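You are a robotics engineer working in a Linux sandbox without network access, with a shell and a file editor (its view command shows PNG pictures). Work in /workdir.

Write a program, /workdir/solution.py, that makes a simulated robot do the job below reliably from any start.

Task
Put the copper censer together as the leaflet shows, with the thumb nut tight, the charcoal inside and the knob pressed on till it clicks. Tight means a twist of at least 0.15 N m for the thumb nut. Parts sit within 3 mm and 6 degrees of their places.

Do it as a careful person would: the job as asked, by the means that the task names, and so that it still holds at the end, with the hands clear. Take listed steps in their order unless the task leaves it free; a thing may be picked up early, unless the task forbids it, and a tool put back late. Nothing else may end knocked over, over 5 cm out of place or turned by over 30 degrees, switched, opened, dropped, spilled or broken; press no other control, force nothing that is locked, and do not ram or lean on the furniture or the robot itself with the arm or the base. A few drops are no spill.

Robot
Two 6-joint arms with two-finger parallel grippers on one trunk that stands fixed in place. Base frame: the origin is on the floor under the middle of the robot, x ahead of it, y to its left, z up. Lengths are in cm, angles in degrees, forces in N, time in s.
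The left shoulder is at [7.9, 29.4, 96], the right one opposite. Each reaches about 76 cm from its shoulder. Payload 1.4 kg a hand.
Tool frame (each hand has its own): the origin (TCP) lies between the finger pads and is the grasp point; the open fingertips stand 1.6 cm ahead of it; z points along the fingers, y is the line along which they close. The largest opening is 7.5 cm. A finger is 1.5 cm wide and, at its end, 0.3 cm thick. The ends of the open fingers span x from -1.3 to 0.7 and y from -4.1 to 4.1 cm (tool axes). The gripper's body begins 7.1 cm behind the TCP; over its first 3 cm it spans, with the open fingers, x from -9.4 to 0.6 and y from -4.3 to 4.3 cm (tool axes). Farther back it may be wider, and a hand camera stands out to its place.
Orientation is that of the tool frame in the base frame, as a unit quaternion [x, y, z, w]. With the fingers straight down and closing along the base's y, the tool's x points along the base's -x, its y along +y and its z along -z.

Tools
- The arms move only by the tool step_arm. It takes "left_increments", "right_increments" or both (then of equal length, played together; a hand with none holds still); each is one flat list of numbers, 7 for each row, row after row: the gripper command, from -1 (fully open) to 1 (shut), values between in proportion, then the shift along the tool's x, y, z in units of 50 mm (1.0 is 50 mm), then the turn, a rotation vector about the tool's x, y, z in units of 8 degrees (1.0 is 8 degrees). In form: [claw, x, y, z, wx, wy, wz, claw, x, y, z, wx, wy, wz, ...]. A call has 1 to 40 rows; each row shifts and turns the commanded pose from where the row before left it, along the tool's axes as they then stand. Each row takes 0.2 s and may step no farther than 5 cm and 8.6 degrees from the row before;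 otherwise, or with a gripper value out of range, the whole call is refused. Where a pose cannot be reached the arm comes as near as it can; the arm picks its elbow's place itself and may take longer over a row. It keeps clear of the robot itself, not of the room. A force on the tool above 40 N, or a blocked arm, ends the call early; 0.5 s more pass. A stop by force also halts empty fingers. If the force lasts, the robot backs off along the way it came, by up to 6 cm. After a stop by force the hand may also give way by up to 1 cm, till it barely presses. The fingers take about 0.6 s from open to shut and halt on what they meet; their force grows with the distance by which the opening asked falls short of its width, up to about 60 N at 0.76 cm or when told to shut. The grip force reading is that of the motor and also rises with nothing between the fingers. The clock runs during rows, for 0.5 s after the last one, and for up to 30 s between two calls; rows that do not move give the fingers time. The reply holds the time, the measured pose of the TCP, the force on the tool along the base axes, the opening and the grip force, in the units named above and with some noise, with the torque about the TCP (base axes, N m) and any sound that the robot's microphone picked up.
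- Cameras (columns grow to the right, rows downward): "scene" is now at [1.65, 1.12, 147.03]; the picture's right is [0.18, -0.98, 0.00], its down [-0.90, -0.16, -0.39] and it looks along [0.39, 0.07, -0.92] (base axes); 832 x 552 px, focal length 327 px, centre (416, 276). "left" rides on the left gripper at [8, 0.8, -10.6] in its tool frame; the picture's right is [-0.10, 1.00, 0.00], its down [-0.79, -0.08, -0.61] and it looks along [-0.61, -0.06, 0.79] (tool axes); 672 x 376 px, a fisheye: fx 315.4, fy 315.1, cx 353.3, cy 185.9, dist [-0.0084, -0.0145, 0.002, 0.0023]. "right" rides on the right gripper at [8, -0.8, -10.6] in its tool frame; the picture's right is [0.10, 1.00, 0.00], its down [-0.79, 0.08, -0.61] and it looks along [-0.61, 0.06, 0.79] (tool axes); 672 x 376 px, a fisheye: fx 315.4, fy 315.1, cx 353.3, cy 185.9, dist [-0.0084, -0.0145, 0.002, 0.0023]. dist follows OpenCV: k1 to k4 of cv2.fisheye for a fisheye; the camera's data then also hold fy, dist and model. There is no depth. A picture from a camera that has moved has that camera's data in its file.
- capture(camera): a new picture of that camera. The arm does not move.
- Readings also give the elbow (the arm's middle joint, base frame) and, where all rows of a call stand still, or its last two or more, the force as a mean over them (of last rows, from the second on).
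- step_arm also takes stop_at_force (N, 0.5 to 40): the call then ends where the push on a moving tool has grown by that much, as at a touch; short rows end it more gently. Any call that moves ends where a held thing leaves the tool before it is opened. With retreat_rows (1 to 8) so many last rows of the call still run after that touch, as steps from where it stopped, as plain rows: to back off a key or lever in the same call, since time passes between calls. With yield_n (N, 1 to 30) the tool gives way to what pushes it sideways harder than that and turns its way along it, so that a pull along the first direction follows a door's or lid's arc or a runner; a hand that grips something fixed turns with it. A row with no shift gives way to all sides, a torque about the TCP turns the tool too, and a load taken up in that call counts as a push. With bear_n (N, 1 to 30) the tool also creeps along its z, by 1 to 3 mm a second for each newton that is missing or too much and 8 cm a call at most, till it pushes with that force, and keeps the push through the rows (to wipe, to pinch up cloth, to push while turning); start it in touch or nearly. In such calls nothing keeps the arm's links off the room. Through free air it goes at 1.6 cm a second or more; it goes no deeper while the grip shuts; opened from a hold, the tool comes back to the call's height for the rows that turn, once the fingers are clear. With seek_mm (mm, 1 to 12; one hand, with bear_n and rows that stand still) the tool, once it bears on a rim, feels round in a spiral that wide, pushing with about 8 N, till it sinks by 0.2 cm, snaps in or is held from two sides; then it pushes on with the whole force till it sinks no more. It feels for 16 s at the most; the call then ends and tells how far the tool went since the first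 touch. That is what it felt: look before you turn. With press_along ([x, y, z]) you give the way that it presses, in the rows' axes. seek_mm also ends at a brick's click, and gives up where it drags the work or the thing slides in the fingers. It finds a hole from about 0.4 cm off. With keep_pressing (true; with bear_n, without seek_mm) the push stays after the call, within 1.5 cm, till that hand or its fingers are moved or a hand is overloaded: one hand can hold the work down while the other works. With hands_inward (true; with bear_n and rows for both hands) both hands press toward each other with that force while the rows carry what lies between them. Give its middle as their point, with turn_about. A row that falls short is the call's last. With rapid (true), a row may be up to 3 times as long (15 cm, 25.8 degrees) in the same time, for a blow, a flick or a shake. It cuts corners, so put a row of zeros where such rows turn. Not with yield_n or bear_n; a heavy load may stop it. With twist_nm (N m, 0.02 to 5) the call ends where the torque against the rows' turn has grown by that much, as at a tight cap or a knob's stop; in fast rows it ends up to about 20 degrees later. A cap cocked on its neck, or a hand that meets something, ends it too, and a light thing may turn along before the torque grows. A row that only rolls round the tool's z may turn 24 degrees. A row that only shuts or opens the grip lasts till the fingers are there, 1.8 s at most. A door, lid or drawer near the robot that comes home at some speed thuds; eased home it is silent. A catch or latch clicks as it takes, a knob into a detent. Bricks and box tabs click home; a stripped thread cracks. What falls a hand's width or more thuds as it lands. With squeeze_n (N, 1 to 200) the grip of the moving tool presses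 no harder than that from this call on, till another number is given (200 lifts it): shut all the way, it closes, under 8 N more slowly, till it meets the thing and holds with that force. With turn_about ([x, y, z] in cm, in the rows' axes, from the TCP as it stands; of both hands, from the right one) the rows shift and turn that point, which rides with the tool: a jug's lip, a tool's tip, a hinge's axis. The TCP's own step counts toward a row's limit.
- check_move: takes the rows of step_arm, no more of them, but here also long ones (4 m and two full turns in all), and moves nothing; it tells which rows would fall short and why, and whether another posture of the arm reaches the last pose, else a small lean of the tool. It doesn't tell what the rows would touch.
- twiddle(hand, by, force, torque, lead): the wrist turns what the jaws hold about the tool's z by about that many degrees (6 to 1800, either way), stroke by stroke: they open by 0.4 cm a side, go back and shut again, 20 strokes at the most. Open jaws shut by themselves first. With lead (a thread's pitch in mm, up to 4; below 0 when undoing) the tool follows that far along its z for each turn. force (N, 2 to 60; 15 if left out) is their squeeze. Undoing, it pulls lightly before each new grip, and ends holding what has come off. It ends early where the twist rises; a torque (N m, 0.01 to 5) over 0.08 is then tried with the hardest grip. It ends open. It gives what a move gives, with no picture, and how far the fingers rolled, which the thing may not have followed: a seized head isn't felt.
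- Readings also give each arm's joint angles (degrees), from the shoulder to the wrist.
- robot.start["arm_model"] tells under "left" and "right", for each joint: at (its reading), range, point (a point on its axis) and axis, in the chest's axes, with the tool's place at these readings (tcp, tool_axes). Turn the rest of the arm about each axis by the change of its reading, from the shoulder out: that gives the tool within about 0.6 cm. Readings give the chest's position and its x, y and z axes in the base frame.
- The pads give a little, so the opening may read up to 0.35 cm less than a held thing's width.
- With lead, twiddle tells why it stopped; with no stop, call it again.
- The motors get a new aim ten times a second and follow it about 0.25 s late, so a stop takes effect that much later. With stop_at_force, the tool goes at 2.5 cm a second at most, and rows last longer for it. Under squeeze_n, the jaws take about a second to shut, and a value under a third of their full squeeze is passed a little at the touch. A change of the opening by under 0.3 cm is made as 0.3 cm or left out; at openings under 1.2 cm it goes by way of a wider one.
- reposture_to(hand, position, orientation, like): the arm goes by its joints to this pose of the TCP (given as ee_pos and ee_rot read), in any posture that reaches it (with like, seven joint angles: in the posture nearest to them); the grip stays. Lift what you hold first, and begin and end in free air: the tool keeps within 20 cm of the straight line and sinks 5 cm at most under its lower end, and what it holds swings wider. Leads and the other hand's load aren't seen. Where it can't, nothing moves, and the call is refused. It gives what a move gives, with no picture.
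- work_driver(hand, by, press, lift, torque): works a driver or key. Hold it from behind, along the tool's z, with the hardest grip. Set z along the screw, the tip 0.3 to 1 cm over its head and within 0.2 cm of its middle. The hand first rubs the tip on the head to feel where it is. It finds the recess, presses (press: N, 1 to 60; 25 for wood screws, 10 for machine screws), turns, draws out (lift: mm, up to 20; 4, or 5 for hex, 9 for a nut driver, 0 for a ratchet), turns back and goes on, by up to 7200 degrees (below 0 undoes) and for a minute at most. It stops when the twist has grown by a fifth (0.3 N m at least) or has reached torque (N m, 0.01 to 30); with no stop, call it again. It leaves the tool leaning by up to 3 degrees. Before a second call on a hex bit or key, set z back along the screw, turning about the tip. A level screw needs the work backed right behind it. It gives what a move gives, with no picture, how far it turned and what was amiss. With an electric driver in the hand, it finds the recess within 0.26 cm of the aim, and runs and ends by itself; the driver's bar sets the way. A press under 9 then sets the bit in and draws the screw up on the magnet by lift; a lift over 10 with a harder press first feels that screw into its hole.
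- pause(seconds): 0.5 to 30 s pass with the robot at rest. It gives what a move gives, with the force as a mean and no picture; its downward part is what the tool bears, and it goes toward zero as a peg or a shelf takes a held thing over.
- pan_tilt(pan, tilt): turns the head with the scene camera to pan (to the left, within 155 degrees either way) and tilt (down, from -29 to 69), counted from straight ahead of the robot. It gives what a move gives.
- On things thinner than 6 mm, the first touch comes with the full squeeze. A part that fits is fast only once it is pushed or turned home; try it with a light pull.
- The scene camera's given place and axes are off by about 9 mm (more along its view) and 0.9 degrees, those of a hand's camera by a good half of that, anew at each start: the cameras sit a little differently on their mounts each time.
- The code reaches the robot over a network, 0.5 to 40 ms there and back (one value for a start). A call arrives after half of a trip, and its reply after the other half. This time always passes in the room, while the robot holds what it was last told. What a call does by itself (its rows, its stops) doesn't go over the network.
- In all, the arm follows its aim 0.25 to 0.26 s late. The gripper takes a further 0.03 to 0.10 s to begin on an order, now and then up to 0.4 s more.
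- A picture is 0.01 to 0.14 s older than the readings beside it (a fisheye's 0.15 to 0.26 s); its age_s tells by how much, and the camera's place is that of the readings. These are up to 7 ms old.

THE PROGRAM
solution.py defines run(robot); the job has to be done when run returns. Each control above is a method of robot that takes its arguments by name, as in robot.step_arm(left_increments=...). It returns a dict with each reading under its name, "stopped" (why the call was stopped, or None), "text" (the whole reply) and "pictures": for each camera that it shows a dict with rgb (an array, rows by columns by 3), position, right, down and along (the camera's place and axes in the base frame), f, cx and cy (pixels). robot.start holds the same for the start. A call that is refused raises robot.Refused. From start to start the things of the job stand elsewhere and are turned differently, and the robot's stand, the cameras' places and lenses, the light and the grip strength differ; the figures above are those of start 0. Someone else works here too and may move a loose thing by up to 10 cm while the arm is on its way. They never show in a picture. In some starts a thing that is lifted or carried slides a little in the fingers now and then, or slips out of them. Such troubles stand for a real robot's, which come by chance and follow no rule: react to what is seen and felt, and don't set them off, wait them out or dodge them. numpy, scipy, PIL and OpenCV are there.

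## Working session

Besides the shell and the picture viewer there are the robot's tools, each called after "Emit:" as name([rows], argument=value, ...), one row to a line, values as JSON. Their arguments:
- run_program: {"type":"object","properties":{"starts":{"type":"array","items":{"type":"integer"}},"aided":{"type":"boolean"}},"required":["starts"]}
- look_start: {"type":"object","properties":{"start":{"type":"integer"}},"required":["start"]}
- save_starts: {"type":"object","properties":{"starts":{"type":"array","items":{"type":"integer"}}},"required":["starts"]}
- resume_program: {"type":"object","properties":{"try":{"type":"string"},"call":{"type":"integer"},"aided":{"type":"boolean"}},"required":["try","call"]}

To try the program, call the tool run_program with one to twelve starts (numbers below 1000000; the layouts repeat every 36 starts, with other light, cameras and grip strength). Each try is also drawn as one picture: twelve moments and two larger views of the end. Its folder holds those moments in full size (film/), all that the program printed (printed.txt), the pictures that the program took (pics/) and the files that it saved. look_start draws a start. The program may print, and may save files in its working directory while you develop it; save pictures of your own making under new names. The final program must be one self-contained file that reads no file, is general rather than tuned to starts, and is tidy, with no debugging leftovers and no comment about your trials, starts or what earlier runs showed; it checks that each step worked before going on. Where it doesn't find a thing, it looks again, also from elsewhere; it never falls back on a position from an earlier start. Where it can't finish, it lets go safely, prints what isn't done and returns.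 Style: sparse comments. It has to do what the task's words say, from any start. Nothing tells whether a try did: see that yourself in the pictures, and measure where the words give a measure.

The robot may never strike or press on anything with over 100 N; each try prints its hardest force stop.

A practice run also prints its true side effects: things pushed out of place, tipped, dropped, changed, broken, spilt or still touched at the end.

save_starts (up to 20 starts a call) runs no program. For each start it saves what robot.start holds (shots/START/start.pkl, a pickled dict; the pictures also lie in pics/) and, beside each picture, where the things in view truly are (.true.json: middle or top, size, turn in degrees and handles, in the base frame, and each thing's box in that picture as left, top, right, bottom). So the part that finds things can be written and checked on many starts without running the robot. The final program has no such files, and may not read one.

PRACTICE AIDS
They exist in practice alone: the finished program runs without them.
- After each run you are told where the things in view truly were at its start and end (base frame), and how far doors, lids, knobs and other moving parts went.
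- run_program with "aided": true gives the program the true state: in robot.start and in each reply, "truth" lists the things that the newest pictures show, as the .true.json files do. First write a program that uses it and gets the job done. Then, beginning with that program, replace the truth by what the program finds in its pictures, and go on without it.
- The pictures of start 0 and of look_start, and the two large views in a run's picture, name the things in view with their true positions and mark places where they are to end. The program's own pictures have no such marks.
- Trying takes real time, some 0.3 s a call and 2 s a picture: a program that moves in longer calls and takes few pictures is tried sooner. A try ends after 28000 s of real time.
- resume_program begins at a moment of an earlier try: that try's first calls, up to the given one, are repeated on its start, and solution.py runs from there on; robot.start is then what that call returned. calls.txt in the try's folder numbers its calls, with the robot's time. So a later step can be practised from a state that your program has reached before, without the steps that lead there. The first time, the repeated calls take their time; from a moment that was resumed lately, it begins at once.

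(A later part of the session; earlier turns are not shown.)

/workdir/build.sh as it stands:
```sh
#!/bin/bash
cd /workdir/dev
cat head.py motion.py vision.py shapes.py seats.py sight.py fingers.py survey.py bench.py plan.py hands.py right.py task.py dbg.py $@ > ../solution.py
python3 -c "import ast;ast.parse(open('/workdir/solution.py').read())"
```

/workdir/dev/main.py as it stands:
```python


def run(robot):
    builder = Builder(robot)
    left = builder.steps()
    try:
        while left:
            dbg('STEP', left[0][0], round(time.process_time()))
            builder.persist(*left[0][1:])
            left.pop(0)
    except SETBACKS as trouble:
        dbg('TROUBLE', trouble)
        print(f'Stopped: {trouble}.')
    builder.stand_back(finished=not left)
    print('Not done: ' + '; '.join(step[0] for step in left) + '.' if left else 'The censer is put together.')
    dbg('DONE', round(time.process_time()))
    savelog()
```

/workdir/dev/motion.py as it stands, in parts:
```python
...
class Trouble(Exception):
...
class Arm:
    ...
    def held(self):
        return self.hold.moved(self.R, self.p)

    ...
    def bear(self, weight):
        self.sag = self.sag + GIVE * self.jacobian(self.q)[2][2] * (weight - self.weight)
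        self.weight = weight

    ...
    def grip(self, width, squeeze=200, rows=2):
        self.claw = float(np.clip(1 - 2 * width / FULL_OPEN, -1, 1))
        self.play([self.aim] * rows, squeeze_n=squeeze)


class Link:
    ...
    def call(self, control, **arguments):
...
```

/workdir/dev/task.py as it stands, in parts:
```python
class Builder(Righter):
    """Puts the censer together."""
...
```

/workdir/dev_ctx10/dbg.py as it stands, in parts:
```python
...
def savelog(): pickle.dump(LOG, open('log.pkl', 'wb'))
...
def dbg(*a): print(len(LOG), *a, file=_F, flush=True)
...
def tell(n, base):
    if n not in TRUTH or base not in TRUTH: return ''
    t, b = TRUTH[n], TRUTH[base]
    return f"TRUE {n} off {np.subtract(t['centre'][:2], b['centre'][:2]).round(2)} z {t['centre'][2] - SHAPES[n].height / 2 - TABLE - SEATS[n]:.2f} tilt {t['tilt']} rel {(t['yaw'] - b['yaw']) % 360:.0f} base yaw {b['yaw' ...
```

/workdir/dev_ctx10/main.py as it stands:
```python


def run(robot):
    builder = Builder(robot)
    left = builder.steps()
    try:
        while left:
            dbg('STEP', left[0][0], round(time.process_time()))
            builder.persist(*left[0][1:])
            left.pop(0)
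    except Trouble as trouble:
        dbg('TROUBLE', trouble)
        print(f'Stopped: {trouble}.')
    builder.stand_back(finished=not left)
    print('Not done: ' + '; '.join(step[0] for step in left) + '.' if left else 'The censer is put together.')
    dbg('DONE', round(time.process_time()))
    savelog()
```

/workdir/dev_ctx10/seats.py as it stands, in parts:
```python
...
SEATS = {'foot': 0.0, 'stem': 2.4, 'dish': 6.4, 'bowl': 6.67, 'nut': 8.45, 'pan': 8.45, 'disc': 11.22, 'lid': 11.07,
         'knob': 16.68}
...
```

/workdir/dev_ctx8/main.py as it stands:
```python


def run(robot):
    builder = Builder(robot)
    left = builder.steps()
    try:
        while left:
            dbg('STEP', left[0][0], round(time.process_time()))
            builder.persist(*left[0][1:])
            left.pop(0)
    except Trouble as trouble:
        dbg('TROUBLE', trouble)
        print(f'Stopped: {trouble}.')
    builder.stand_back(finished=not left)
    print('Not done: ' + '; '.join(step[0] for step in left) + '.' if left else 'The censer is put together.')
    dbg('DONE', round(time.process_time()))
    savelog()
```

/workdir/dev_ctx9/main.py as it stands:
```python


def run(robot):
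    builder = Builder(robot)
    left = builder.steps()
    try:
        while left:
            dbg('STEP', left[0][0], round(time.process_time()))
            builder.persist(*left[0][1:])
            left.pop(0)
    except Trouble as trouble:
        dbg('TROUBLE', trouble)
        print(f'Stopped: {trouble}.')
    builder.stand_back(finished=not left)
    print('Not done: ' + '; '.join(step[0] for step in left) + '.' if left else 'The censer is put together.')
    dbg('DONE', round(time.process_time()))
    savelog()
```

```bash
cd /workdir; cat > dev/x8.py <<'EOF'

# practice harness: let parts fall over the censer to exercise the recovery
_hover = Builder.hover
TODO = []
def hover(self, arm, base, z, yaw):
    _hover(self, arm, base, z, yaw)
    n = arm.load.name
    if n in TODO:
        TODO.remove(n)
        dbg('DROP', n, tell(n, 'foot'))
        part = arm.load; part.at[:2] = arm.held().at[:2]
        arm.load = arm.hold = None; arm.bear(0)
        arm.grip(min(arm.width + 0.8, 7.5), rows=4)
        self.link.call('pause', seconds=2.0)
        self.link.call('capture', camera=arm.name)
        dbg('DROPPED', n, tell(n, 'foot'))
        raise Trouble(f'the {n} slipped out (test)')
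Builder.hover = hover
_run = run
def run(robot):
    rng = np.random.default_rng(int(abs(sum(robot.start['left_ee_pos'])) * 1000))
    names = list(SEATS)[1:]
    TODO.extend(names[rng.integers(0, 5):]); dbg('TODO', TODO)
    try: _run(robot)
    finally: savelog()
EOF
./build.sh main.py x8.py
```

```text
(no output)
```

Emit:
run_program(starts=[300,301,302,303,304,305,306,307,308,309,310,311], aided=true)

```text
start 300: the program ran to its end; ended at 1414 s after 455 calls; force stops 0; side effects: none; picture: runs/046_start300/film.png
truly, at the start (base frame, cm): onyx censer foot middle [54.4, 3.5, 78.7], turned -171.0 degrees; turned stem middle [55.0, 19.2, 76.0], turned 9.0 degrees; brass ash dish middle [40.0, 19.6, 74.6], turned -54.0 degrees; copper bowl middle [61.3, 30.7, 76.5], turned -152.0 degrees; iron fire pan middle [37.6, -15.2, 75.6], turned 75.0 degrees; charcoal disc middle [42.7, -21.6, 74.6], turned 87.0 degrees; pierced lid middle [54.0, -15.6, 77.2], turned -175.0 degrees; thumb nut middle [35.0, -7.8, 74.7], turned -95.0 degrees; wooden knob middle [51.5, 14.1, 75.2], turned 69.0 degrees; leaflet middle [73.7, 1.0, 87.3], turned -89.0 degrees
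truly, at the end (base frame, cm): onyx censer foot middle [42.0, 5.4, 78.7], turned -168.0 degrees; turned stem middle [42.0, 5.4, 78.4], turned -14.0 degrees; brass ash dish middle [42.0, 5.4, 81.0], turned -73.0 degrees; copper bowl middle [53.9, 16.6, 76.5], turned 107.0 degrees; iron fire pan middle [37.6, -15.2, 75.6], turned 75.0 degrees; charcoal disc middle [42.7, -21.6, 74.6], turned 87.0 degrees; pierced lid middle [54.0, -15.6, 77.2], turned -175.0 degrees; thumb nut middle [35.0, -7.8, 74.7], turned -95.0 degrees
Looking again: the foot is not where it was.
Looking again: the dish slipped out (test).
Looking again: the bowl slipped out (test).
Looking again: cannot find the knob.
Looking again: cannot find the knob.
Looking again: cannot find the knob.
Looking again: cannot find the knob.
Looking again: cannot find the knob.
Looking again: cannot find the knob.
Looking again: cannot find the knob.
Looking again: cannot find the knob.
Stopped: cannot find the knob.
Not done: put the bowl on the rod; start the thumb nut; tighten the thumb nut; stand the fire pan in the bowl; lay the charcoal on the pan; put the lid on; press the knob on.

start 301: the program ran to its end; ended at 2226 s after 942 calls; force stops 0; side effects: none; picture: runs/046_start301/film.png
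truly, at the start (base frame, cm): onyx censer foot middle [48.5, 12.6, 78.7], turned -169.0 degrees; turned stem middle [40.7, 1.6, 76.0], turned 36.0 degrees; brass ash dish middle [35.8, 19.0, 74.6], turned -98.0 degrees; copper bowl middle [47.6, 27.3, 76.5], turned 77.0 degrees; iron fire pan middle [39.8, -23.4, 75.6], turned 108.0 degrees; charcoal disc middle [57.1, -2.3, 74.6], turned 3.0 degrees; pierced lid middle [53.4, -11.4, 77.2], turned 171.0 degrees; thumb nut middle [34.7, -4.1, 74.7], turned 26.0 degrees; wooden knob middle [57.1, 22.3, 75.2], turned 19.0 degrees; leaflet middle [72.2, 9.7, 87.3], turned -91.0 degrees
truly, at the end (base frame, cm): onyx censer foot middle [40.7, 10.0, 78.7], turned 48.0 degrees; turned stem middle [40.8, 10.0, 78.4], turned -67.0 degrees; copper bowl middle [40.8, 10.0, 83.2], turned -54.0 degrees; iron fire pan middle [40.7, 9.7, 84.1], turned 151.0 degrees; charcoal disc middle [40.8, 9.7, 85.8], turned 48.0 degrees; pierced lid middle [53.6, -11.4, 77.2], turned 172.0 degrees; thumb nut middle [40.7, 10.0, 83.2], turned -132.0 degrees; wooden knob middle [57.1, 22.3, 75.2], turned 19.0 degrees
Looking again: the stem slipped out (test).
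Looking again: the dish slipped out (test).
Looking again: the bowl slipped out (test).
Looking again: the foot is not where it was.
Looking again: the nut slipped out (test).
Looking again: the pan slipped out (test).
Looking again: the disc slipped out (test).
Looking again: the charcoal slipped out of the fingers.
Looking again: the charcoal is not where it was.
Looking again: the charcoal is not where it was.
Looking again: cannot find the charcoal.
Looking again: cannot find the charcoal.
Looking again: cannot find the charcoal.
Looking again: cannot find the charcoal.
Looking again: cannot find the charcoal.
Stopped: cannot find the charcoal.
Not done: lay the charcoal on the pan; put the lid on; press the knob on.

start 302: the program ran to its end; ended at 1016 s after 422 calls; force stops 0; side effects: none; picture: runs/046_start302/film.png
truly, at the start (base frame, cm): onyx censer foot middle [50.2, 6.7, 78.7], turned -98.0 degrees; turned stem middle [35.8, 22.9, 76.0], turned 13.0 degrees; brass ash dish middle [36.8, 1.7, 74.6], turned -157.0 degrees; copper bowl middle [46.1, 26.7, 76.5], turned -21.0 degrees; iron fire pan middle [64.1, -20.2, 75.6], turned 33.0 degrees; charcoal disc middle [35.3, -15.9, 74.6], turned -50.0 degrees; pierced lid middle [45.7, -19.2, 77.2], turned 95.0 degrees; thumb nut middle [51.9, -7.4, 74.7], turned -47.0 degrees; wooden knob middle [37.1, 13.4, 75.2], turned 58.0 degrees; leaflet middle [68.4, 16.5, 87.3], turned -92.0 degrees
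truly, at the end (base frame, cm): onyx censer foot middle [39.7, 1.7, 78.7], turned -110.0 degrees; turned stem middle [39.6, 1.7, 78.4], turned -24.0 degrees; brass ash dish middle [42.1, 1.8, 79.2], turned -135.0 degrees; copper bowl middle [46.1, 26.7, 76.5], turned -21.0 degrees; iron fire pan middle [64.1, -20.2, 75.6], turned 33.0 degrees; charcoal disc middle [35.3, -15.9, 74.6], turned -50.0 degrees; pierced lid middle [45.7, -19.2, 77.2], turned 95.0 degrees; thumb nut middle [51.9, -7.4, 74.7], turned -47.0 degrees; wooden knob middle [37.1, 13.4, 75.2], turned 58.0 degrees
Looking again: the stem slipped out (test).
Looking again: the dish slipped out (test).
Looking again: the ash dish is not on the censer.
Looking again: the ash dish is not on the censer.
Looking again: the ash dish is not where it was.
Looking again: cannot find the ash dish.
Looking again: the ash dish is not where it was.
Looking again: cannot find the ash dish.
Looking again: cannot find the ash dish.
Looking again: cannot find the ash dish.
Stopped: cannot find the ash dish.
Not done: put the ash dish on the rod; put the bowl on the rod; start the thumb nut; tighten the thumb nut; stand the fire pan in the bowl; lay the charcoal on the pan; put the lid on; press the knob on.

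start 303: the program ran to its end; ended at 684 s after 377 calls; force stops 0; side effects: none; picture: runs/046_start303/film.png
truly, at the start (base frame, cm): onyx censer foot middle [50.3, 1.1, 78.7], turned -95.0 degrees; turned stem middle [56.2, 32.4, 76.0], turned 10.0 degrees; brass ash dish middle [35.2, 15.0, 74.6], turned 116.0 degrees; copper bowl middle [47.8, 23.2, 76.5], turned -175.0 degrees; iron fire pan middle [39.8, -27.8, 75.6], turned -38.0 degrees; charcoal disc middle [49.4, -14.7, 74.6], turned -8.0 degrees; pierced lid middle [64.2, -30.5, 77.2], turned -69.0 degrees; thumb nut middle [55.5, 12.9, 74.7], turned 93.0 degrees; wooden knob middle [39.5, 23.3, 75.2], turned 100.0 degrees; leaflet middle [73.2, 11.5, 87.3], turned -93.0 degrees
truly, at the end (base frame, cm): onyx censer foot middle [41.6, 4.2, 78.7], turned -99.0 degrees; turned stem middle [41.5, 4.2, 78.4], turned -153.0 degrees; brass ash dish middle [48.3, 4.2, 75.9], turned 65.0 degrees; copper bowl middle [47.8, 23.2, 76.5], turned -175.0 degrees; iron fire pan middle [39.8, -27.8, 75.6], turned -38.0 degrees; charcoal disc middle [49.4, -14.7, 74.6], turned -8.0 degrees; pierced lid middle [64.2, -30.5, 77.2], turned -69.0 degrees; thumb nut middle [55.5, 12.9, 74.7], turned 93.0 degrees; wooden knob middle [39.5, 23.3, 75.2], turned 100.0 degrees
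Looking again: the charcoal is not where it was.
Looking again: the stem slipped out (test).
Looking again: the dish slipped out (test).
Looking again: the ash dish is not where it was.
Looking again: the ash dish is not where it was.
Looking again: the ash dish is not where it was.
Looking again: the ash dish is not where it was.
Looking again: the ash dish is not where it was.
Looking again: the ash dish is not where it was.
Looking again: the ash dish is not where it was.
Looking again: the ash dish is not where it was.
Stopped: the ash dish is not where it was.
Not done: put the ash dish on the rod; put the bowl on the rod; start the thumb nut; tighten the thumb nut; stand the fire pan in the bowl; lay the charcoal on the pan; put the lid on; press the knob on.

start 304: the program ran to its end; ended at 1680 s after 588 calls; force stops 0; side effects: censer pan on the floor; picture: runs/046_start304/film.png
truly, at the start (base frame, cm): onyx censer foot middle [59.1, -6.9, 78.7], turned 6.0 degrees; turned stem middle [41.9, 2.5, 76.0], turned -1.0 degrees; brass ash dish middle [39.7, 16.2, 74.6], turned 74.0 degrees; copper bowl middle [51.7, 6.9, 76.5], turned 17.0 degrees; iron fire pan middle [43.6, -8.0, 75.6], turned 50.0 degrees; charcoal disc middle [40.4, -29.2, 74.6], turned -14.0 degrees; pierced lid middle [62.1, -23.4, 77.2], turned 1.0 degrees; thumb nut middle [51.3, -20.6, 74.7], turned 174.0 degrees; wooden knob middle [57.4, 20.2, 75.2], turned -90.0 degrees
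truly, at the end (base frame, cm): onyx censer foot middle [42.6, -7.7, 78.7], turned -162.0 degrees; copper bowl middle [42.6, -7.8, 83.2], turned 172.0 degrees; charcoal disc middle [40.4, -29.2, 74.6], turned -14.0 degrees; pierced lid middle [62.1, -23.4, 77.2], turned 1.0 degrees; thumb nut middle [42.6, -7.7, 83.2], turned -49.0 degrees; wooden knob middle [57.4, 20.2, 75.2], turned -90.0 degrees
Looking again: the fire pan slipped out of the fingers.
Looking again: the fire pan is not where it was.
Looking again: cannot find the fire pan.
Looking again: the fire pan is not where it was.
Looking again: cannot find the fire pan.
Looking again: the fire pan is not where it was.
Looking again: the fire pan is not where it was.
Looking again: the fire pan is not where it was.
Looking again: the fire pan is not where it was.
Stopped: the fire pan is not where it was.
Not done: stand the fire pan in the bowl; lay the charcoal on the pan; put the lid on; press the knob on.

start 305: the program ran to its end; ended at 822 s after 428 calls; force stops 0; side effects: none; picture: runs/046_start305/film.png
truly, at the start (base frame, cm): onyx censer foot middle [51.2, -1.7, 78.7], turned 1.0 degrees; turned stem middle [55.5, 18.2, 76.0], turned 128.0 degrees; brass ash dish middle [37.8, 8.6, 74.6], turned -134.0 degrees; copper bowl middle [31.1, 26.1, 76.5], turned 119.0 degrees; iron fire pan middle [38.8, -15.0, 75.6], turned -48.0 degrees; charcoal disc middle [34.6, -22.6, 74.6], turned 86.0 degrees; pierced lid middle [52.2, -15.6, 77.2], turned -77.0 degrees; thumb nut middle [31.5, -10.2, 74.7], turned 25.0 degrees; wooden knob middle [45.3, 17.1, 75.2], turned -35.0 degrees; leaflet middle [69.7, 7.4, 87.3], turned -89.0 degrees
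truly, at the end (base frame, cm): onyx censer foot middle [41.8, -2.5, 78.7], turned 6.0 degrees; turned stem middle [41.9, -2.5, 78.4], turned 104.0 degrees; brass ash dish middle [41.8, -2.5, 81.0], turned -132.0 degrees; copper bowl middle [41.9, -2.5, 83.2], turned 98.0 degrees; iron fire pan middle [38.8, -15.0, 75.6], turned -48.0 degrees; charcoal disc middle [34.6, -22.6, 74.6], turned 86.0 degrees; pierced lid middle [52.2, -15.6, 77.2], turned -77.0 degrees; thumb nut middle [43.1, -3.4, 83.2], turned 81.0 degrees; wooden knob middle [45.3, 17.1, 75.2], turned -35.0 degrees
Looking again: the nut slipped out (test).
Looking again: the fingers missed the thumb nut.
Looking again: the fingers missed the thumb nut.
Looking again: the fingers missed the thumb nut.
Looking again: the fingers missed the thumb nut.
Looking again: the fingers missed the thumb nut.
Looking again: the fingers missed the thumb nut.
Looking again: the fingers missed the thumb nut.
Looking again: the fingers missed the thumb nut.
Looking again: the fingers missed the thumb nut.
Stopped: the fingers missed the thumb nut.
Not done: tighten the thumb nut; stand the fire pan in the bowl; lay the charcoal on the pan; put the lid on; press the knob on.

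start 306: the program ran to its end; ended at 879 s after 471 calls; force stops 0; side effects: none; picture: runs/046_start306/film.png
truly, at the start (base frame, cm): onyx censer foot middle [50.5, 9.8, 78.7], turned 6.0 degrees; turned stem middle [50.8, 30.3, 76.0], turned 57.0 degrees; brass ash dish middle [36.8, 5.2, 74.6], turned 91.0 degrees; copper bowl middle [39.8, 28.2, 76.5], turned 172.0 degrees; iron fire pan middle [56.2, -23.2, 75.6], turned -93.0 degrees; charcoal disc middle [34.0, -2.4, 74.6], turned 9.0 degrees; pierced lid middle [50.2, -9.2, 77.2], turned 152.0 degrees; thumb nut middle [38.1, -14.9, 74.7], turned 92.0 degrees; wooden knob middle [36.2, 19.1, 75.2], turned 39.0 degrees; leaflet middle [69.2, 6.0, 87.3], turned -90.0 degrees
truly, at the end (base frame, cm): onyx censer foot middle [42.9, 6.4, 78.7], turned -1.0 degrees; turned stem middle [43.0, 6.4, 78.4], turned 45.0 degrees; copper bowl middle [43.0, 6.5, 83.2], turned -145.0 degrees; iron fire pan middle [56.2, -23.2, 75.6], turned -93.0 degrees; charcoal disc middle [34.0, -2.4, 74.6], turned 9.0 degrees; pierced lid middle [50.2, -9.2, 77.2], turned 152.0 degrees; thumb nut middle [43.6, 7.9, 83.2], turned 49.0 degrees; wooden knob middle [36.2, 19.1, 75.2], turned 39.0 degrees
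Looking again: the bowl slipped out (test).
Looking again: the nut slipped out (test).
Looking again: the fingers missed the thumb nut.
Looking again: the fingers missed the thumb nut.
Looking again: the fingers missed the thumb nut.
Looking again: the fingers missed the thumb nut.
Looking again: the fingers missed the thumb nut.
Looking again: the fingers missed the thumb nut.
Looking again: the fingers missed the thumb nut.
Looking again: the fingers missed the thumb nut.
Looking again: the fingers missed the thumb nut.
Stopped: the fingers missed the thumb nut.
Not done: tighten the thumb nut; stand the fire pan in the bowl; lay the charcoal on the pan; put the lid on; press the knob on.

start 307: the program ran to its end; ended at 1053 s after 457 calls; force stops 0; side effects: none; picture: runs/046_start307/film.png
truly, at the start (base frame, cm): onyx censer foot middle [52.5, -8.2, 78.7], turned 16.0 degrees; turned stem middle [42.1, -10.0, 76.0], turned -168.0 degrees; brass ash dish middle [34.2, 10.2, 74.6], turned 166.0 degrees; copper bowl middle [43.5, 25.8, 76.5], turned -133.0 degrees; iron fire pan middle [42.9, -26.6, 75.6], turned -112.0 degrees; charcoal disc middle [36.1, -35.7, 74.6], turned 44.0 degrees; pierced lid middle [53.2, -26.5, 77.2], turned -1.0 degrees; thumb nut middle [52.6, 2.2, 74.7], turned -75.0 degrees; wooden knob middle [52.8, 7.6, 75.2], turned -164.0 degrees
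truly, at the end (base frame, cm): onyx censer foot middle [39.0, -2.2, 78.7], turned -109.0 degrees; turned stem middle [39.0, -2.2, 78.4], turned 64.0 degrees; brass ash dish middle [39.0, -2.2, 81.0], turned 18.0 degrees; copper bowl middle [39.0, -2.2, 83.2], turned 48.0 degrees; iron fire pan middle [38.8, -2.2, 84.1], turned -76.0 degrees; charcoal disc middle [36.1, -35.7, 74.6], turned 44.0 degrees; pierced lid middle [53.2, -26.5, 77.2], turned -1.0 degrees; wooden knob middle [52.8, 7.6, 75.2], turned -164.0 degrees
Looking again: the dish slipped out (test).
Looking again: the bowl slipped out (test).
Looking again: the nut slipped out (test).
Looking again: the pan slipped out (test).
Looking again: the fire pan is not where it was.
Looking again: the fire pan is not where it was.
Looking again: the fire pan is not where it was.
Looking again: the fire pan is not where it was.
Looking again: the fire pan is not where it was.
Looking again: the fire pan is not where it was.
Looking again: the fire pan is not where it was.
Looking again: the fire pan is not where it was.
Stopped: the fire pan is not where it was.
Not done: stand the fire pan in the bowl; lay the charcoal on the pan; put the lid on; press the knob on.

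start 308: the program ran to its end; ended at 624 s after 353 calls; force stops 0; side effects: none; picture: runs/046_start308/film.png
truly, at the start (base frame, cm): onyx censer foot middle [53.2, 22.7, 78.7], turned 111.0 degrees; turned stem middle [45.2, -9.0, 76.0], turned 131.0 degrees; brass ash dish middle [39.7, 25.6, 74.6], turned -76.0 degrees; copper bowl middle [49.4, 3.5, 76.5], turned -131.0 degrees; iron fire pan middle [37.5, -25.5, 75.6], turned -109.0 degrees; charcoal disc middle [41.5, -15.9, 74.6], turned 166.0 degrees; pierced lid middle [52.2, -20.2, 77.2], turned -95.0 degrees; thumb nut middle [50.4, -29.4, 74.7], turned -29.0 degrees; wooden knob middle [41.2, 18.7, 75.2], turned -173.0 degrees
truly, at the end (base frame, cm): onyx censer foot middle [40.1, 2.9, 78.7], turned 80.0 degrees; turned stem middle [40.2, 2.9, 78.4], turned 146.0 degrees; brass ash dish middle [40.2, 2.9, 81.0], turned -93.0 degrees; copper bowl middle [39.6, 3.7, 85.0], turned 157.0 degrees; iron fire pan middle [37.5, -25.5, 75.6], turned -109.0 degrees; charcoal disc middle [44.8, -16.6, 74.6], turned 159.0 degrees; pierced lid middle [52.2, -20.2, 77.2], turned -95.0 degrees; thumb nut middle [50.4, -29.4, 74.7], turned -29.0 degrees; wooden knob middle [41.2, 18.7, 75.2], turned -173.0 degrees
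Looking again: the bowl slipped out of the fingers.
Looking again: the bowl is not where it was.
Looking again: the bowl slipped out of the fingers.
Looking again: the foot is not where it was.
Looking again: the foot is not where it was.
Looking again: the foot is not where it was.
Looking again: the foot is not where it was.
Looking again: the foot is not where it was.
Looking again: the foot is not where it was.
Stopped: the foot is not where it was.
Not done: put the bowl on the rod; start the thumb nut; tighten the thumb nut; stand the fire pan in the bowl; lay the charcoal on the pan; put the lid on; press the knob on.

start 309: the program ran to its end; ended at 1023 s after 369 calls; force stops 0; side effects: none; picture: runs/046_start309/film.png
truly, at the start (base frame, cm): onyx censer foot middle [48.0, -12.1, 78.7], turned -137.0 degrees; turned stem middle [42.6, 15.9, 76.0], turned 96.0 degrees; brass ash dish middle [37.9, 4.5, 74.6], turned 64.0 degrees; copper bowl middle [51.5, 4.1, 76.5], turned -97.0 degrees; iron fire pan middle [39.3, -29.8, 75.6], turned -168.0 degrees; charcoal disc middle [47.6, -44.5, 74.6], turned -174.0 degrees; pierced lid middle [56.4, -28.1, 77.2], turned -89.0 degrees; thumb nut middle [48.0, -26.7, 74.7], turned 25.0 degrees; wooden knob middle [58.4, 14.4, 75.2], turned 101.0 degrees
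truly, at the end (base frame, cm): onyx censer foot middle [39.7, -7.5, 78.7], turned -126.0 degrees; turned stem middle [12.5, -12.5, 6.0], turned -49.0 degrees; brass ash dish middle [37.9, 4.5, 74.6], turned 64.0 degrees; copper bowl middle [51.5, 4.1, 76.5], turned -97.0 degrees; iron fire pan middle [39.3, -29.8, 75.6], turned -168.0 degrees; charcoal disc middle [47.6, -44.5, 74.6], turned -174.0 degrees; pierced lid middle [56.4, -28.1, 77.2], turned -89.0 degrees; thumb nut middle [48.0, -26.7, 74.7], turned 25.0 degrees; wooden knob middle [58.4, 14.4, 75.2], turned 101.0 degrees
Looking again: the stem slipped out (test).
Looking again: the stem is not on the censer.
Looking again: the stem is not on the censer.
Looking again: the stem is not on the censer.
Looking again: the stem is not on the censer.
Looking again: the stem is not where it was.
Looking again: the stem is not where it was.
Looking again: cannot find the stem.
Looking again: the stem is not where it was.
Stopped: cannot find the stem.
Not done: put the stem on the rod; put the ash dish on the rod; put the bowl on the rod; start the thumb nut; tighten the thumb nut; stand the fire pan in the bowl; lay the charcoal on the pan; put the lid on; press the knob on.

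start 310: the program ran to its end; ended at 1837 s after 813 calls; force stops 0; side effects: none; picture: runs/046_start310/film.png
truly, at the start (base frame, cm): onyx censer foot middle [47.4, -9.1, 78.7], turned -96.0 degrees; turned stem middle [33.3, 18.6, 76.0], turned -122.0 degrees; brass ash dish middle [44.6, 17.2, 74.6], turned -146.0 degrees; copper bowl middle [33.1, -16.6, 76.5], turned -178.0 degrees; iron fire pan middle [31.9, -28.9, 75.6], turned -73.0 degrees; charcoal disc middle [47.5, -36.9, 74.6], turned 13.0 degrees; pierced lid middle [47.5, -26.1, 77.2], turned 130.0 degrees; thumb nut middle [30.4, -39.4, 74.7], turned -81.0 degrees; wooden knob middle [44.5, 1.2, 75.2], turned 176.0 degrees; leaflet middle [66.9, -6.4, 87.3], turned -89.0 degrees
truly, at the end (base frame, cm): onyx censer foot middle [36.8, 1.1, 78.7], turned 84.0 degrees; copper bowl middle [36.8, 1.1, 83.2], turned -125.0 degrees; iron fire pan middle [36.9, 1.1, 84.1], turned -54.0 degrees; charcoal disc middle [36.8, 1.4, 85.8], turned 109.0 degrees; pierced lid middle [47.5, -26.1, 77.2], turned 130.0 degrees; wooden knob middle [44.3, 8.5, 75.2], turned -175.0 degrees
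Looking again: the knob is not where it was.
Looking again: the stem slipped out (test).
Looking again: the dish slipped out (test).
Looking again: the bowl slipped out (test).
Looking again: the nut slipped out (test).
Looking again: the knob is not where it was.
Looking again: the pan slipped out (test).
Looking again: the disc slipped out (test).
Looking again: the charcoal is not where it was.
Looking again: the charcoal is not where it was.
Looking again: the charcoal is not where it was.
Looking again: the charcoal is not where it was.
Looking again: the charcoal is not where it was.
Looking again: the charcoal is not where it was.
Looking again: the charcoal is not where it was.
Looking again: the charcoal is not where it was.
Stopped: the charcoal is not where it was.
Not done: lay the charcoal on the pan; put the lid on; press the knob on.

start 311: the program ran to its end; ended at 1501 s after 691 calls; force stops 0; side effects: none; picture: runs/046_start311/film.png
truly, at the start (base frame, cm): onyx censer foot middle [47.9, 3.9, 78.7], turned 67.0 degrees; turned stem middle [37.2, 35.0, 76.0], turned -50.0 degrees; brass ash dish middle [44.3, 23.8, 74.6], turned 73.0 degrees; copper bowl middle [56.9, 23.9, 76.5], turned 171.0 degrees; iron fire pan middle [42.9, -24.0, 75.6], turned -103.0 degrees; charcoal disc middle [53.6, -22.2, 74.6], turned 130.0 degrees; pierced lid middle [49.3, -12.4, 77.2], turned -87.0 degrees; thumb nut middle [54.6, 15.1, 74.7], turned -96.0 degrees; wooden knob middle [53.4, 34.3, 75.2], turned -144.0 degrees
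truly, at the end (base frame, cm): onyx censer foot middle [41.5, 6.6, 78.7], turned -58.0 degrees; turned stem middle [41.5, 6.6, 78.4], turned 146.0 degrees; copper bowl middle [41.4, 6.6, 83.2], turned 20.0 degrees; iron fire pan middle [41.4, 6.6, 84.1], turned -66.0 degrees; charcoal disc middle [41.3, 6.7, 85.8], turned -151.0 degrees; pierced lid middle [49.3, -12.4, 77.2], turned -87.0 degrees; wooden knob middle [53.4, 34.3, 75.2], turned -144.0 degrees
Looking again: the bowl slipped out (test).
Looking again: the nut slipped out (test).
Looking again: the pan slipped out (test).
Looking again: the fire pan slipped out of the fingers.
Looking again: the disc slipped out (test).
Looking again: the charcoal is not where it was.
Looking again: the charcoal is not where it was.
Looking again: the charcoal is not where it was.
Looking again: the charcoal is not where it was.
Looking again: the charcoal is not where it was.
Looking again: the charcoal is not where it was.
Looking again: the charcoal is not where it was.
Looking again: the charcoal is not where it was.
Stopped: the charcoal is not where it was.
Not done: lay the charcoal on the pan; put the lid on; press the knob on.
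```

```bash
cd /workdir
for d in runs/046*; do echo "== $d"; grep -e DROP -e RETRY -e ' found ' -e landed $d/dbg.txt | sed -e 's/ rel .*//' | awk 'NR>9 || !/found/' | cut -c1-110 | head -32; done
```

```text
== runs/046_start300
15 RETRY the foot is not where it was
22 found foot 0.77 [46.56 -2.36 74.  ] 0 [ 0.46 -0.36]
120 DROP dish TRUE dish off [-0.1 -0.1] z 4.21 tilt 1
123 DROPPED dish TRUE dish off [0. 0.] z 0.01 tilt 0
123 RETRY the dish slipped out (test)
130    landed dish 0.5210438966751099 0.9556642174720764
156 DROP bowl TRUE bowl off [0.2 0.1] z 4.65 tilt 1
159 DROPPED bowl TRUE bowl off [11.9 11.2] z -6.65 tilt 180
159 RETRY the bowl slipped out (test)
166    landed bowl 0.9566006660461426 0.4137931168079376
166 found bowl 1.0 [53.98 15.7  78.96] 180 [ 0.08 -0.9 ]
191 RETRY cannot find the knob
223 RETRY cannot find the knob
256 RETRY cannot find the knob
290 RETRY cannot find the knob
322 RETRY cannot find the knob
354 RETRY cannot find the knob
386 RETRY cannot find the knob
418 RETRY cannot find the knob
450 RETRY cannot find the knob
== runs/046_start301
61 DROP stem TRUE stem off [0. 0.] z 8.52 tilt 1
64 DROPPED stem TRUE stem off [0.1 0. ] z 0.02 tilt 0
64 RETRY the stem slipped out (test)
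71    landed stem 0.7382145524024963 0.874902606010437
105 DROP dish TRUE dish off [ 0.2 -0.4] z 4.31 tilt 1
108 DROPPED dish TRUE dish off [  4.2 -30.1] z -6.39 tilt 0
108 RETRY the dish slipped out (test)
115    landed dish 0.8770834803581238 0.6047279834747314
115 found dish 0.89 [ 46.27 -19.89  74.  ] 0 [ 0.47 -0.09]
201 DROP bowl TRUE bowl off [-0.1  0.3] z 3.85 tilt 1
204 DROPPED bowl TRUE bowl off [-0.6  0.5] z 1.85 tilt 20
204 RETRY the bowl slipped out (test)
211    landed bowl 0.5573301911354065 0.7236146330833435
217 RETRY the foot is not where it was
224 found foot 0.99 [41.53 10.27 74.  ] 0 [-0.17 -0.03]
247 DROP nut TRUE nut off [-0.2  0.1] z 2.76 tilt 1
250 DROPPED nut TRUE nut off [0. 0.] z 0.66 tilt 0
250 RETRY the nut slipped out (test)
257    landed nut 0.9859657883644104 0.981648862361908
442 DROP pan TRUE pan off [ 0.  -0.1] z 1.61 tilt 1
445 DROPPED pan TRUE pan off [0. 0.] z 0.01 tilt 0
445 RETRY the pan slipped out (test)
452    landed pan 0.9327664375305176 0.9695773124694824
518 DROP disc TRUE disc off [0.  0.3] z 1.64 tilt 0
521 DROPPED disc TRUE disc off [0.  0.3] z -0.06 tilt 0
521 RETRY the disc slipped out (test)
528    landed disc 0.9867998361587524 0.9833529591560364
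671 RETRY the charcoal slipped out of the fingers
678    landed disc 0.9815577864646912 0.9794051647186279
695 found disc 0.78 [37.49 36.94 74.  ] 0 [-3.31 27.24]
702 RETRY the charcoal is not where it was
709    landed disc 0.9758301973342896 0.980312168598175
== runs/046_start302
88 DROP stem TRUE stem off [ 0.1 -0.2] z 8.52 tilt 2
91 DROPPED stem TRUE stem off [0.  0.1] z 0.02 tilt 0
91 RETRY the stem slipped out (test)
98    landed stem 0.7431660890579224 0.9030447602272034
120 DROP dish TRUE dish off [0.1 0. ] z 4.41 tilt 0
123 DROPPED dish TRUE dish off [2.4 0.1] z -1.79 tilt 69
123 RETRY the dish slipped out (test)
130    landed dish 0.7394565343856812 0.741668701171875
162 RETRY the ash dish is not on the censer
169    landed dish 0.7323114275932312 0.7425133585929871
201 RETRY the ash dish is not on the censer
208    landed dish 0.7339159846305847 0.7376359105110168
221 found dish 0.55 [53.3  -6.49 76.8 ] 90 [10.9 -8.8]
225 RETRY the ash dish is not where it was
232    landed dish 0.7382890582084656 0.7391747832298279
258 RETRY cannot find the ash dish
265    landed dish 0.7292702794075012 0.739462673664093
278 found dish 0.55 [53.3  -6.49 76.8 ] 90 [10.9 -8.8]
287 RETRY the ash dish is not where it was
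295    landed dish 0.7486417889595032 0.7518272995948792
320 RETRY cannot find the ash dish
327    landed dish 0.726097583770752 0.743040919303894
352 RETRY cannot find the ash dish
359    landed dish 0.7395339608192444 0.7388080358505249
384 RETRY cannot find the ash dish
391    landed dish 0.7370643615722656 0.7369189858436584
417 RETRY cannot find the ash dish
== runs/046_start303
11 RETRY the charcoal is not where it was
18 found lid 0.94 [ 64.9  -31.21  74.  ] 0 [ 0.7  -0.71]
18 found pan 1.0 [ 40.52 -28.95  74.  ] 0 [ 0.72 -1.15]
18 found disc 1.0 [ 50.27 -15.3   74.  ] 0 [ 0.87 -0.6 ]
18 found knob 0.99 [39.51 23.35 74.  ] 0 [0.01 0.05]
74 DROP stem TRUE stem off [ 0.3 -0.2] z 8.62 tilt 1
77 DROPPED stem TRUE stem off [12.  -7.7] z -2.98 tilt 90
77 RETRY the stem slipped out (test)
84    landed stem 0.704271674156189 0.6907297968864441
84 found stem 0.98 [52.89 -3.11 75.4 ] 90 [ 1.01 -0.6 ]
224 DROP dish TRUE dish off [-6.4 10.8] z -6.39 tilt 0
227 DROPPED dish TRUE dish off [6.7 0. ] z -5.09 tilt 152
227 RETRY the dish slipped out (test)
234    landed dish 0.7870151996612549 0.6355649828910828
234 found dish 0.87 [48.37  3.87 76.8 ] 90 [-0.52 -0.33]
240 RETRY the ash dish is not where it was
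247    landed dish 0.8097458481788635 0.6229135394096375
247 found dish 0.88 [48.37  3.87 76.8 ] 90 [-0.52 -0.33]
253 RETRY the ash dish is not where it was
260    landed dish 0.7970892190933228 0.6258625984191895
260 found dish 0.89 [48.37  3.87 76.8 ] 90 [-0.52 -0.33]
273 RETRY the ash dish is not where it was
280    landed dish 0.7803089618682861 0.6403512358665466
280 found dish 0.89 [48.37  3.87 76.8 ] 90 [-0.52 -0.33]
289 RETRY the ash dish is not where it was
296    landed dish 0.7853742837905884 0.6214711666107178
296 found dish 0.85 [48.39  3.71 76.8 ] 90 [-0.5  -0.49]
308 RETRY the ash dish is not where it was
315    landed dish 0.7813182473182678 0.6257847547531128
315 found dish 0.87 [48.37  3.87 76.8 ] 90 [-0.52 -0.33]
321 RETRY the ash dish is not where it was
328    landed dish 0.7958155870437622 0.6200041770935059
== runs/046_start304
337 RETRY the fire pan slipped out of the fingers
344    landed pan 0.9923256039619446 0.7902427315711975
369 found pan 0.77 [71.11 68.71 76.48] 90 
374 RETRY the fire pan is not where it was
381    landed pan 0.9932745099067688 0.790992259979248
406 RETRY cannot find the fire pan
413    landed pan 0.9948139190673828 0.7919439673423767
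430 found pan 0.78 [72.83 64.46 76.48] 90 
434 RETRY the fire pan is not where it was
441    landed pan 0.9945643544197083 0.7920036911964417
466 RETRY cannot find the fire pan
473    landed pan 0.9955177307128906 0.7928116321563721
482 found pan 0.78 [56.95 32.44 76.48] 90 
486 RETRY the fire pan is not where it was
493    landed pan 0.9871082305908203 0.7858127951622009
503 found pan 0.82 [54.55 31.18 76.48] 90 
510 RETRY the fire pan is not where it was
517    landed pan 0.9928551316261292 0.7905552387237549
527 found pan 0.81 [55.48 29.85 76.48] 90 
535 RETRY the fire pan is not where it was
542    landed pan 0.9930016398429871 0.7904887795448303
552 found pan 0.9 [54.07 30.3  76.48] 90 
560 RETRY the fire pan is not where it was
567    landed pan 0.9978308081626892 0.7947718501091003
576 found pan 0.83 [54.07 30.3  76.48] 90 
583 RETRY the fire pan is not where it was
== runs/046_start305
199 DROP nut TRUE nut off [-0.3 -0.1] z 2.26 tilt 1
202 DROPPED nut TRUE nut off [-1.4 -0.5] z 0.66 tilt 83
202 RETRY the nut slipped out (test)
209    landed nut 0.9845662713050842 0.959300696849823
246 RETRY the fingers missed the thumb nut
266 RETRY the fingers missed the thumb nut
284 RETRY the fingers missed the thumb nut
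304 RETRY the fingers missed the thumb nut
322 RETRY the fingers missed the thumb nut
348 RETRY the fingers missed the thumb nut
368 RETRY the fingers missed the thumb nut
386 RETRY the fingers missed the thumb nut
404 RETRY the fingers missed the thumb nut
422 RETRY the fingers missed the thumb nut
== runs/046_start306
183 DROP bowl TRUE bowl off [0. 0.] z 3.95 tilt 1
186 DROPPED bowl TRUE bowl off [0.1 0. ] z 0.05 tilt 0
186 RETRY the bowl slipped out (test)
193    landed bowl 0.5197767615318298 0.9985113739967346
246 DROP nut TRUE nut off [0.2 0.2] z 2.46 tilt 0
249 DROPPED nut TRUE nut off [0.5 1.6] z 0.16 tilt 177
249 RETRY the nut slipped out (test)
256    landed nut 0.9925963878631592 0.962188720703125
295 RETRY the fingers missed the thumb nut
311 RETRY the fingers missed the thumb nut
334 RETRY the fingers missed the thumb nut
361 RETRY the fingers missed the thumb nut
387 RETRY the fingers missed the thumb nut
402 RETRY the fingers missed the thumb nut
418 RETRY the fingers missed the thumb nut
434 RETRY the fingers missed the thumb nut
450 RETRY the fingers missed the thumb nut
466 RETRY the fingers missed the thumb nut
== runs/046_start307
98 DROP dish TRUE dish off [-0.1 -0.1] z 4.21 tilt 2
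101 DROPPED dish TRUE dish off [-0.1 -0.1] z 0.01 tilt 0
101 RETRY the dish slipped out (test)
108    landed dish 0.5251890420913696 0.96876460313797
132 DROP bowl TRUE bowl off [0.1 0. ] z 4.05 tilt 2
135 DROPPED bowl TRUE bowl off [-0.1  0. ] z 0.05 tilt 0
135 RETRY the bowl slipped out (test)
142    landed bowl 0.4955083429813385 0.9872653484344482
168 DROP nut TRUE nut off [-0.1  0.2] z 2.36 tilt 1
171 DROPPED nut TRUE nut off [0. 0.] z 0.66 tilt 0
171 RETRY the nut slipped out (test)
178    landed nut 0.9860996603965759 0.9866288900375366
325 DROP pan TRUE pan off [-0.2  0. ] z 1.41 tilt 0
328 DROPPED pan TRUE pan off [-0.2  0. ] z 0.01 tilt 0
328 RETRY the pan slipped out (test)
335    landed pan 0.9459359049797058 0.9703291654586792
344 found pan 0.77 [50.93 30.24 76.48] 90 [13.77 32.44]
351 RETRY the fire pan is not where it was
358    landed pan 0.9434861540794373 0.965272068977356
377 found pan 0.82 [ 39.48 -39.4   76.48] 90 [  0.68 -38.84]
380 RETRY the fire pan is not where it was
387    landed pan 0.9429258108139038 0.9699031114578247
390 RETRY the fire pan is not where it was
400 RETRY the fire pan is not where it was
411 RETRY the fire pan is not where it was
421 RETRY the fire pan is not where it was
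431 RETRY the fire pan is not where it was
441 RETRY the fire pan is not where it was
452 RETRY the fire pan is not where it was
== runs/046_start308
166 RETRY the bowl slipped out of the fingers
173    landed bowl 0.9789199829101562 0.4117647111415863
173 found bowl 1.0 [ 39.13 -12.59  75.13] 43 [ 0.27 -0.35]
173 found disc 1.0 [ 46.27 -16.5   74.  ] 0 [1.47 0.1 ]
246 RETRY the bowl is not where it was
253    landed bowl 0.9610580801963806 0.4117647111415863
253 found bowl 1.0 [48.42 29.04 74.  ] 0 [ 0.82 -0.16]
277 RETRY the bowl slipped out of the fingers
284    landed bowl 0.5291886329650879 0.678155243396759
287 RETRY the foot is not where it was
294 found foot 0.71 [41.14  3.83 74.  ] 0 [1.04 0.93]
298 RETRY the foot is not where it was
305 found foot 0.68 [41.14  3.83 74.  ] 0 [1.04 0.93]
308 RETRY the foot is not where it was
315 found foot 0.71 [41.14  3.83 74.  ] 0 [1.04 0.93]
318 RETRY the foot is not where it was
325 found foot 0.7 [41.14  3.83 74.  ] 0 [1.04 0.93]
328 RETRY the foot is not where it was
335 found foot 0.69 [40.6   3.81 74.  ] 0 [0.5  0.91]
338 RETRY the foot is not where it was
345 found foot 0.71 [41.14  3.83 74.  ] 0 [1.04 0.93]
348 RETRY the foot is not where it was
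== runs/046_start309
60 DROP stem TRUE stem off [-0.2 -0.2] z 8.12 tilt 2
63 DROPPED stem TRUE stem off [-27.2  -5. ] z -72.39 tilt 90
63 RETRY the stem slipped out (test)
70    landed stem 0.7487655282020569 0.6975724101066589
104 RETRY the stem is not on the censer
111    landed stem 0.7511609792709351 0.7000688910484314
144 RETRY the stem is not on the censer
151    landed stem 0.7578533887863159 0.7035772204399109
184 RETRY the stem is not on the censer
191    landed stem 0.7539961338043213 0.6989622116088867
226 RETRY the stem is not on the censer
233    landed stem 0.739071786403656 0.6894632577896118
246 found stem 0.61 [61.74 15.91 75.4 ] 90 [47.52 27.41]
250 RETRY the stem is not where it was
257    landed stem 0.7570294737815857 0.7047417163848877
270 found stem 0.56 [61.51 15.95 75.4 ] 90 [47.29 27.46]
273 RETRY the stem is not where it was
280    landed stem 0.7538272738456726 0.702163577079773
306 RETRY cannot find the stem
313    landed stem 0.7616925239562988 0.7050172686576843
313 found knob 0.98 [57.92 15.52 75.23] 90 [0.6 0.5]
328 found stem 0.55 [61.65 15.83 75.4 ] 90 [47.43 27.34]
332 RETRY the stem is not where it was
339    landed stem 0.7453194856643677 0.6861143708229065
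364 RETRY cannot find the stem
== runs/046_start310
17 RETRY the knob is not where it was
24 found knob 1.0 [44.74  7.48 74.  ] 0 [ 0.44 -1.02]
82 DROP stem TRUE stem off [0.1 0. ] z 8.02 tilt 2
85 DROPPED stem TRUE stem off [-0.1 -0.1] z 0.02 tilt 0
85 RETRY the stem slipped out (test)
92    landed stem 0.7717558145523071 0.9117869138717651
114 DROP dish TRUE dish off [-0.2  0.2] z 4.21 tilt 0
117 DROPPED dish TRUE dish off [-6.3  8.1] z -6.39 tilt 180
117 RETRY the dish slipped out (test)
124    landed dish 0.9184709191322327 0.603797972202301
124 found dish 0.9 [30.3   5.1  75.18] 180 [-0.2 -1. ]
212 DROP bowl TRUE bowl off [ 0.  -0.3] z 3.85 tilt 1
215 DROPPED bowl TRUE bowl off [ 11.7 -10.1] z -6.65 tilt 180
215 RETRY the bowl slipped out (test)
222    landed bowl 0.9622501134872437 0.41030099987983704
222 found bowl 1.0 [ 48.9  -14.57  75.13] 43 [-1.07 -1.63]
366 DROP nut TRUE nut off [-0.2  0. ] z 2.56 tilt 1
369 DROPPED nut TRUE nut off [0. 0.] z 0.66 tilt 0
369 RETRY the nut slipped out (test)
376    landed nut 0.9761956334114075 0.9741280674934387
530 RETRY the knob is not where it was
537 found knob 0.97 [45.36  7.63 75.23] 90 [-0.19 -0.87]
560 DROP pan TRUE pan off [0.2 0. ] z 2.01 tilt 1
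563 DROPPED pan TRUE pan off [0.1 0. ] z 0.01 tilt 0
563 RETRY the pan slipped out (test)
570    landed pan 0.9502976536750793 0.9765916466712952
593 DROP disc TRUE disc off [0.  0.3] z 1.84 tilt 0
596 DROPPED disc TRUE disc off [0.  0.3] z -0.06 tilt 0
596 RETRY the disc slipped out (test)
603    landed disc 0.9663618803024292 0.9663618803024292
612 found disc 0.79 [49.06 27.18 75.64] 90 [11.62 25.78]
619 RETRY the charcoal is not where it was
== runs/046_start311
136 DROP bowl TRUE bowl off [0. 0.] z 4.65 tilt 10
139 DROPPED bowl TRUE bowl off [0. 0.] z 0.05 tilt 0
139 RETRY the bowl slipped out (test)
146    landed bowl 0.5156955122947693 0.9967218637466431
172 DROP nut TRUE nut off [ 0.  -0.1] z 2.56 tilt 1
175 DROPPED nut TRUE nut off [0. 0.] z 0.66 tilt 0
175 RETRY the nut slipped out (test)
182    landed nut 0.9976677894592285 0.9922603368759155
361 DROP pan TRUE pan off [-0.3 -0.2] z 1.51 tilt 1
364 DROPPED pan TRUE pan off [-0.3 -0.3] z 0.01 tilt 0
364 RETRY the pan slipped out (test)
371    landed pan 0.9359775185585022 0.981419563293457
398 RETRY the fire pan slipped out of the fingers
405    landed pan 0.9280762672424316 0.9706279039382935
482 DROP disc TRUE disc off [-0.2  0.1] z 1.14 tilt 0
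485 DROPPED disc TRUE disc off [-0.2  0.1] z -0.06 tilt 0
485 RETRY the disc slipped out (test)
492    landed disc 0.981520414352417 0.9801326394081116
502 found disc 0.86 [47.4  42.88 74.  ] 0 [ 6.1  36.18]
509 RETRY the charcoal is not where it was
516    landed disc 0.9855725169181824 0.9782630801200867
525 found disc 0.83 [47.53 42.68 74.  ] 0 [ 6.23 35.98]
533 RETRY the charcoal is not where it was
540    landed disc 0.9879594445228577 0.984186053276062
549 found disc 0.88 [47.33 42.01 75.64] 90 [ 6.03 34.67]
557 RETRY the charcoal is not where it was
564    landed disc 0.9831942915916443 0.9813088774681091
573 found disc 0.88 [47.7  42.22 75.64] 90 [ 6.08 34.96]
577 RETRY the charcoal is not where it was
584    landed disc 0.9871947169303894 0.9819983243942261
595 found disc 0.9 [47.18 41.78 75.64] 90 [ 5.88 34.44]
599 RETRY the charcoal is not where it was
```

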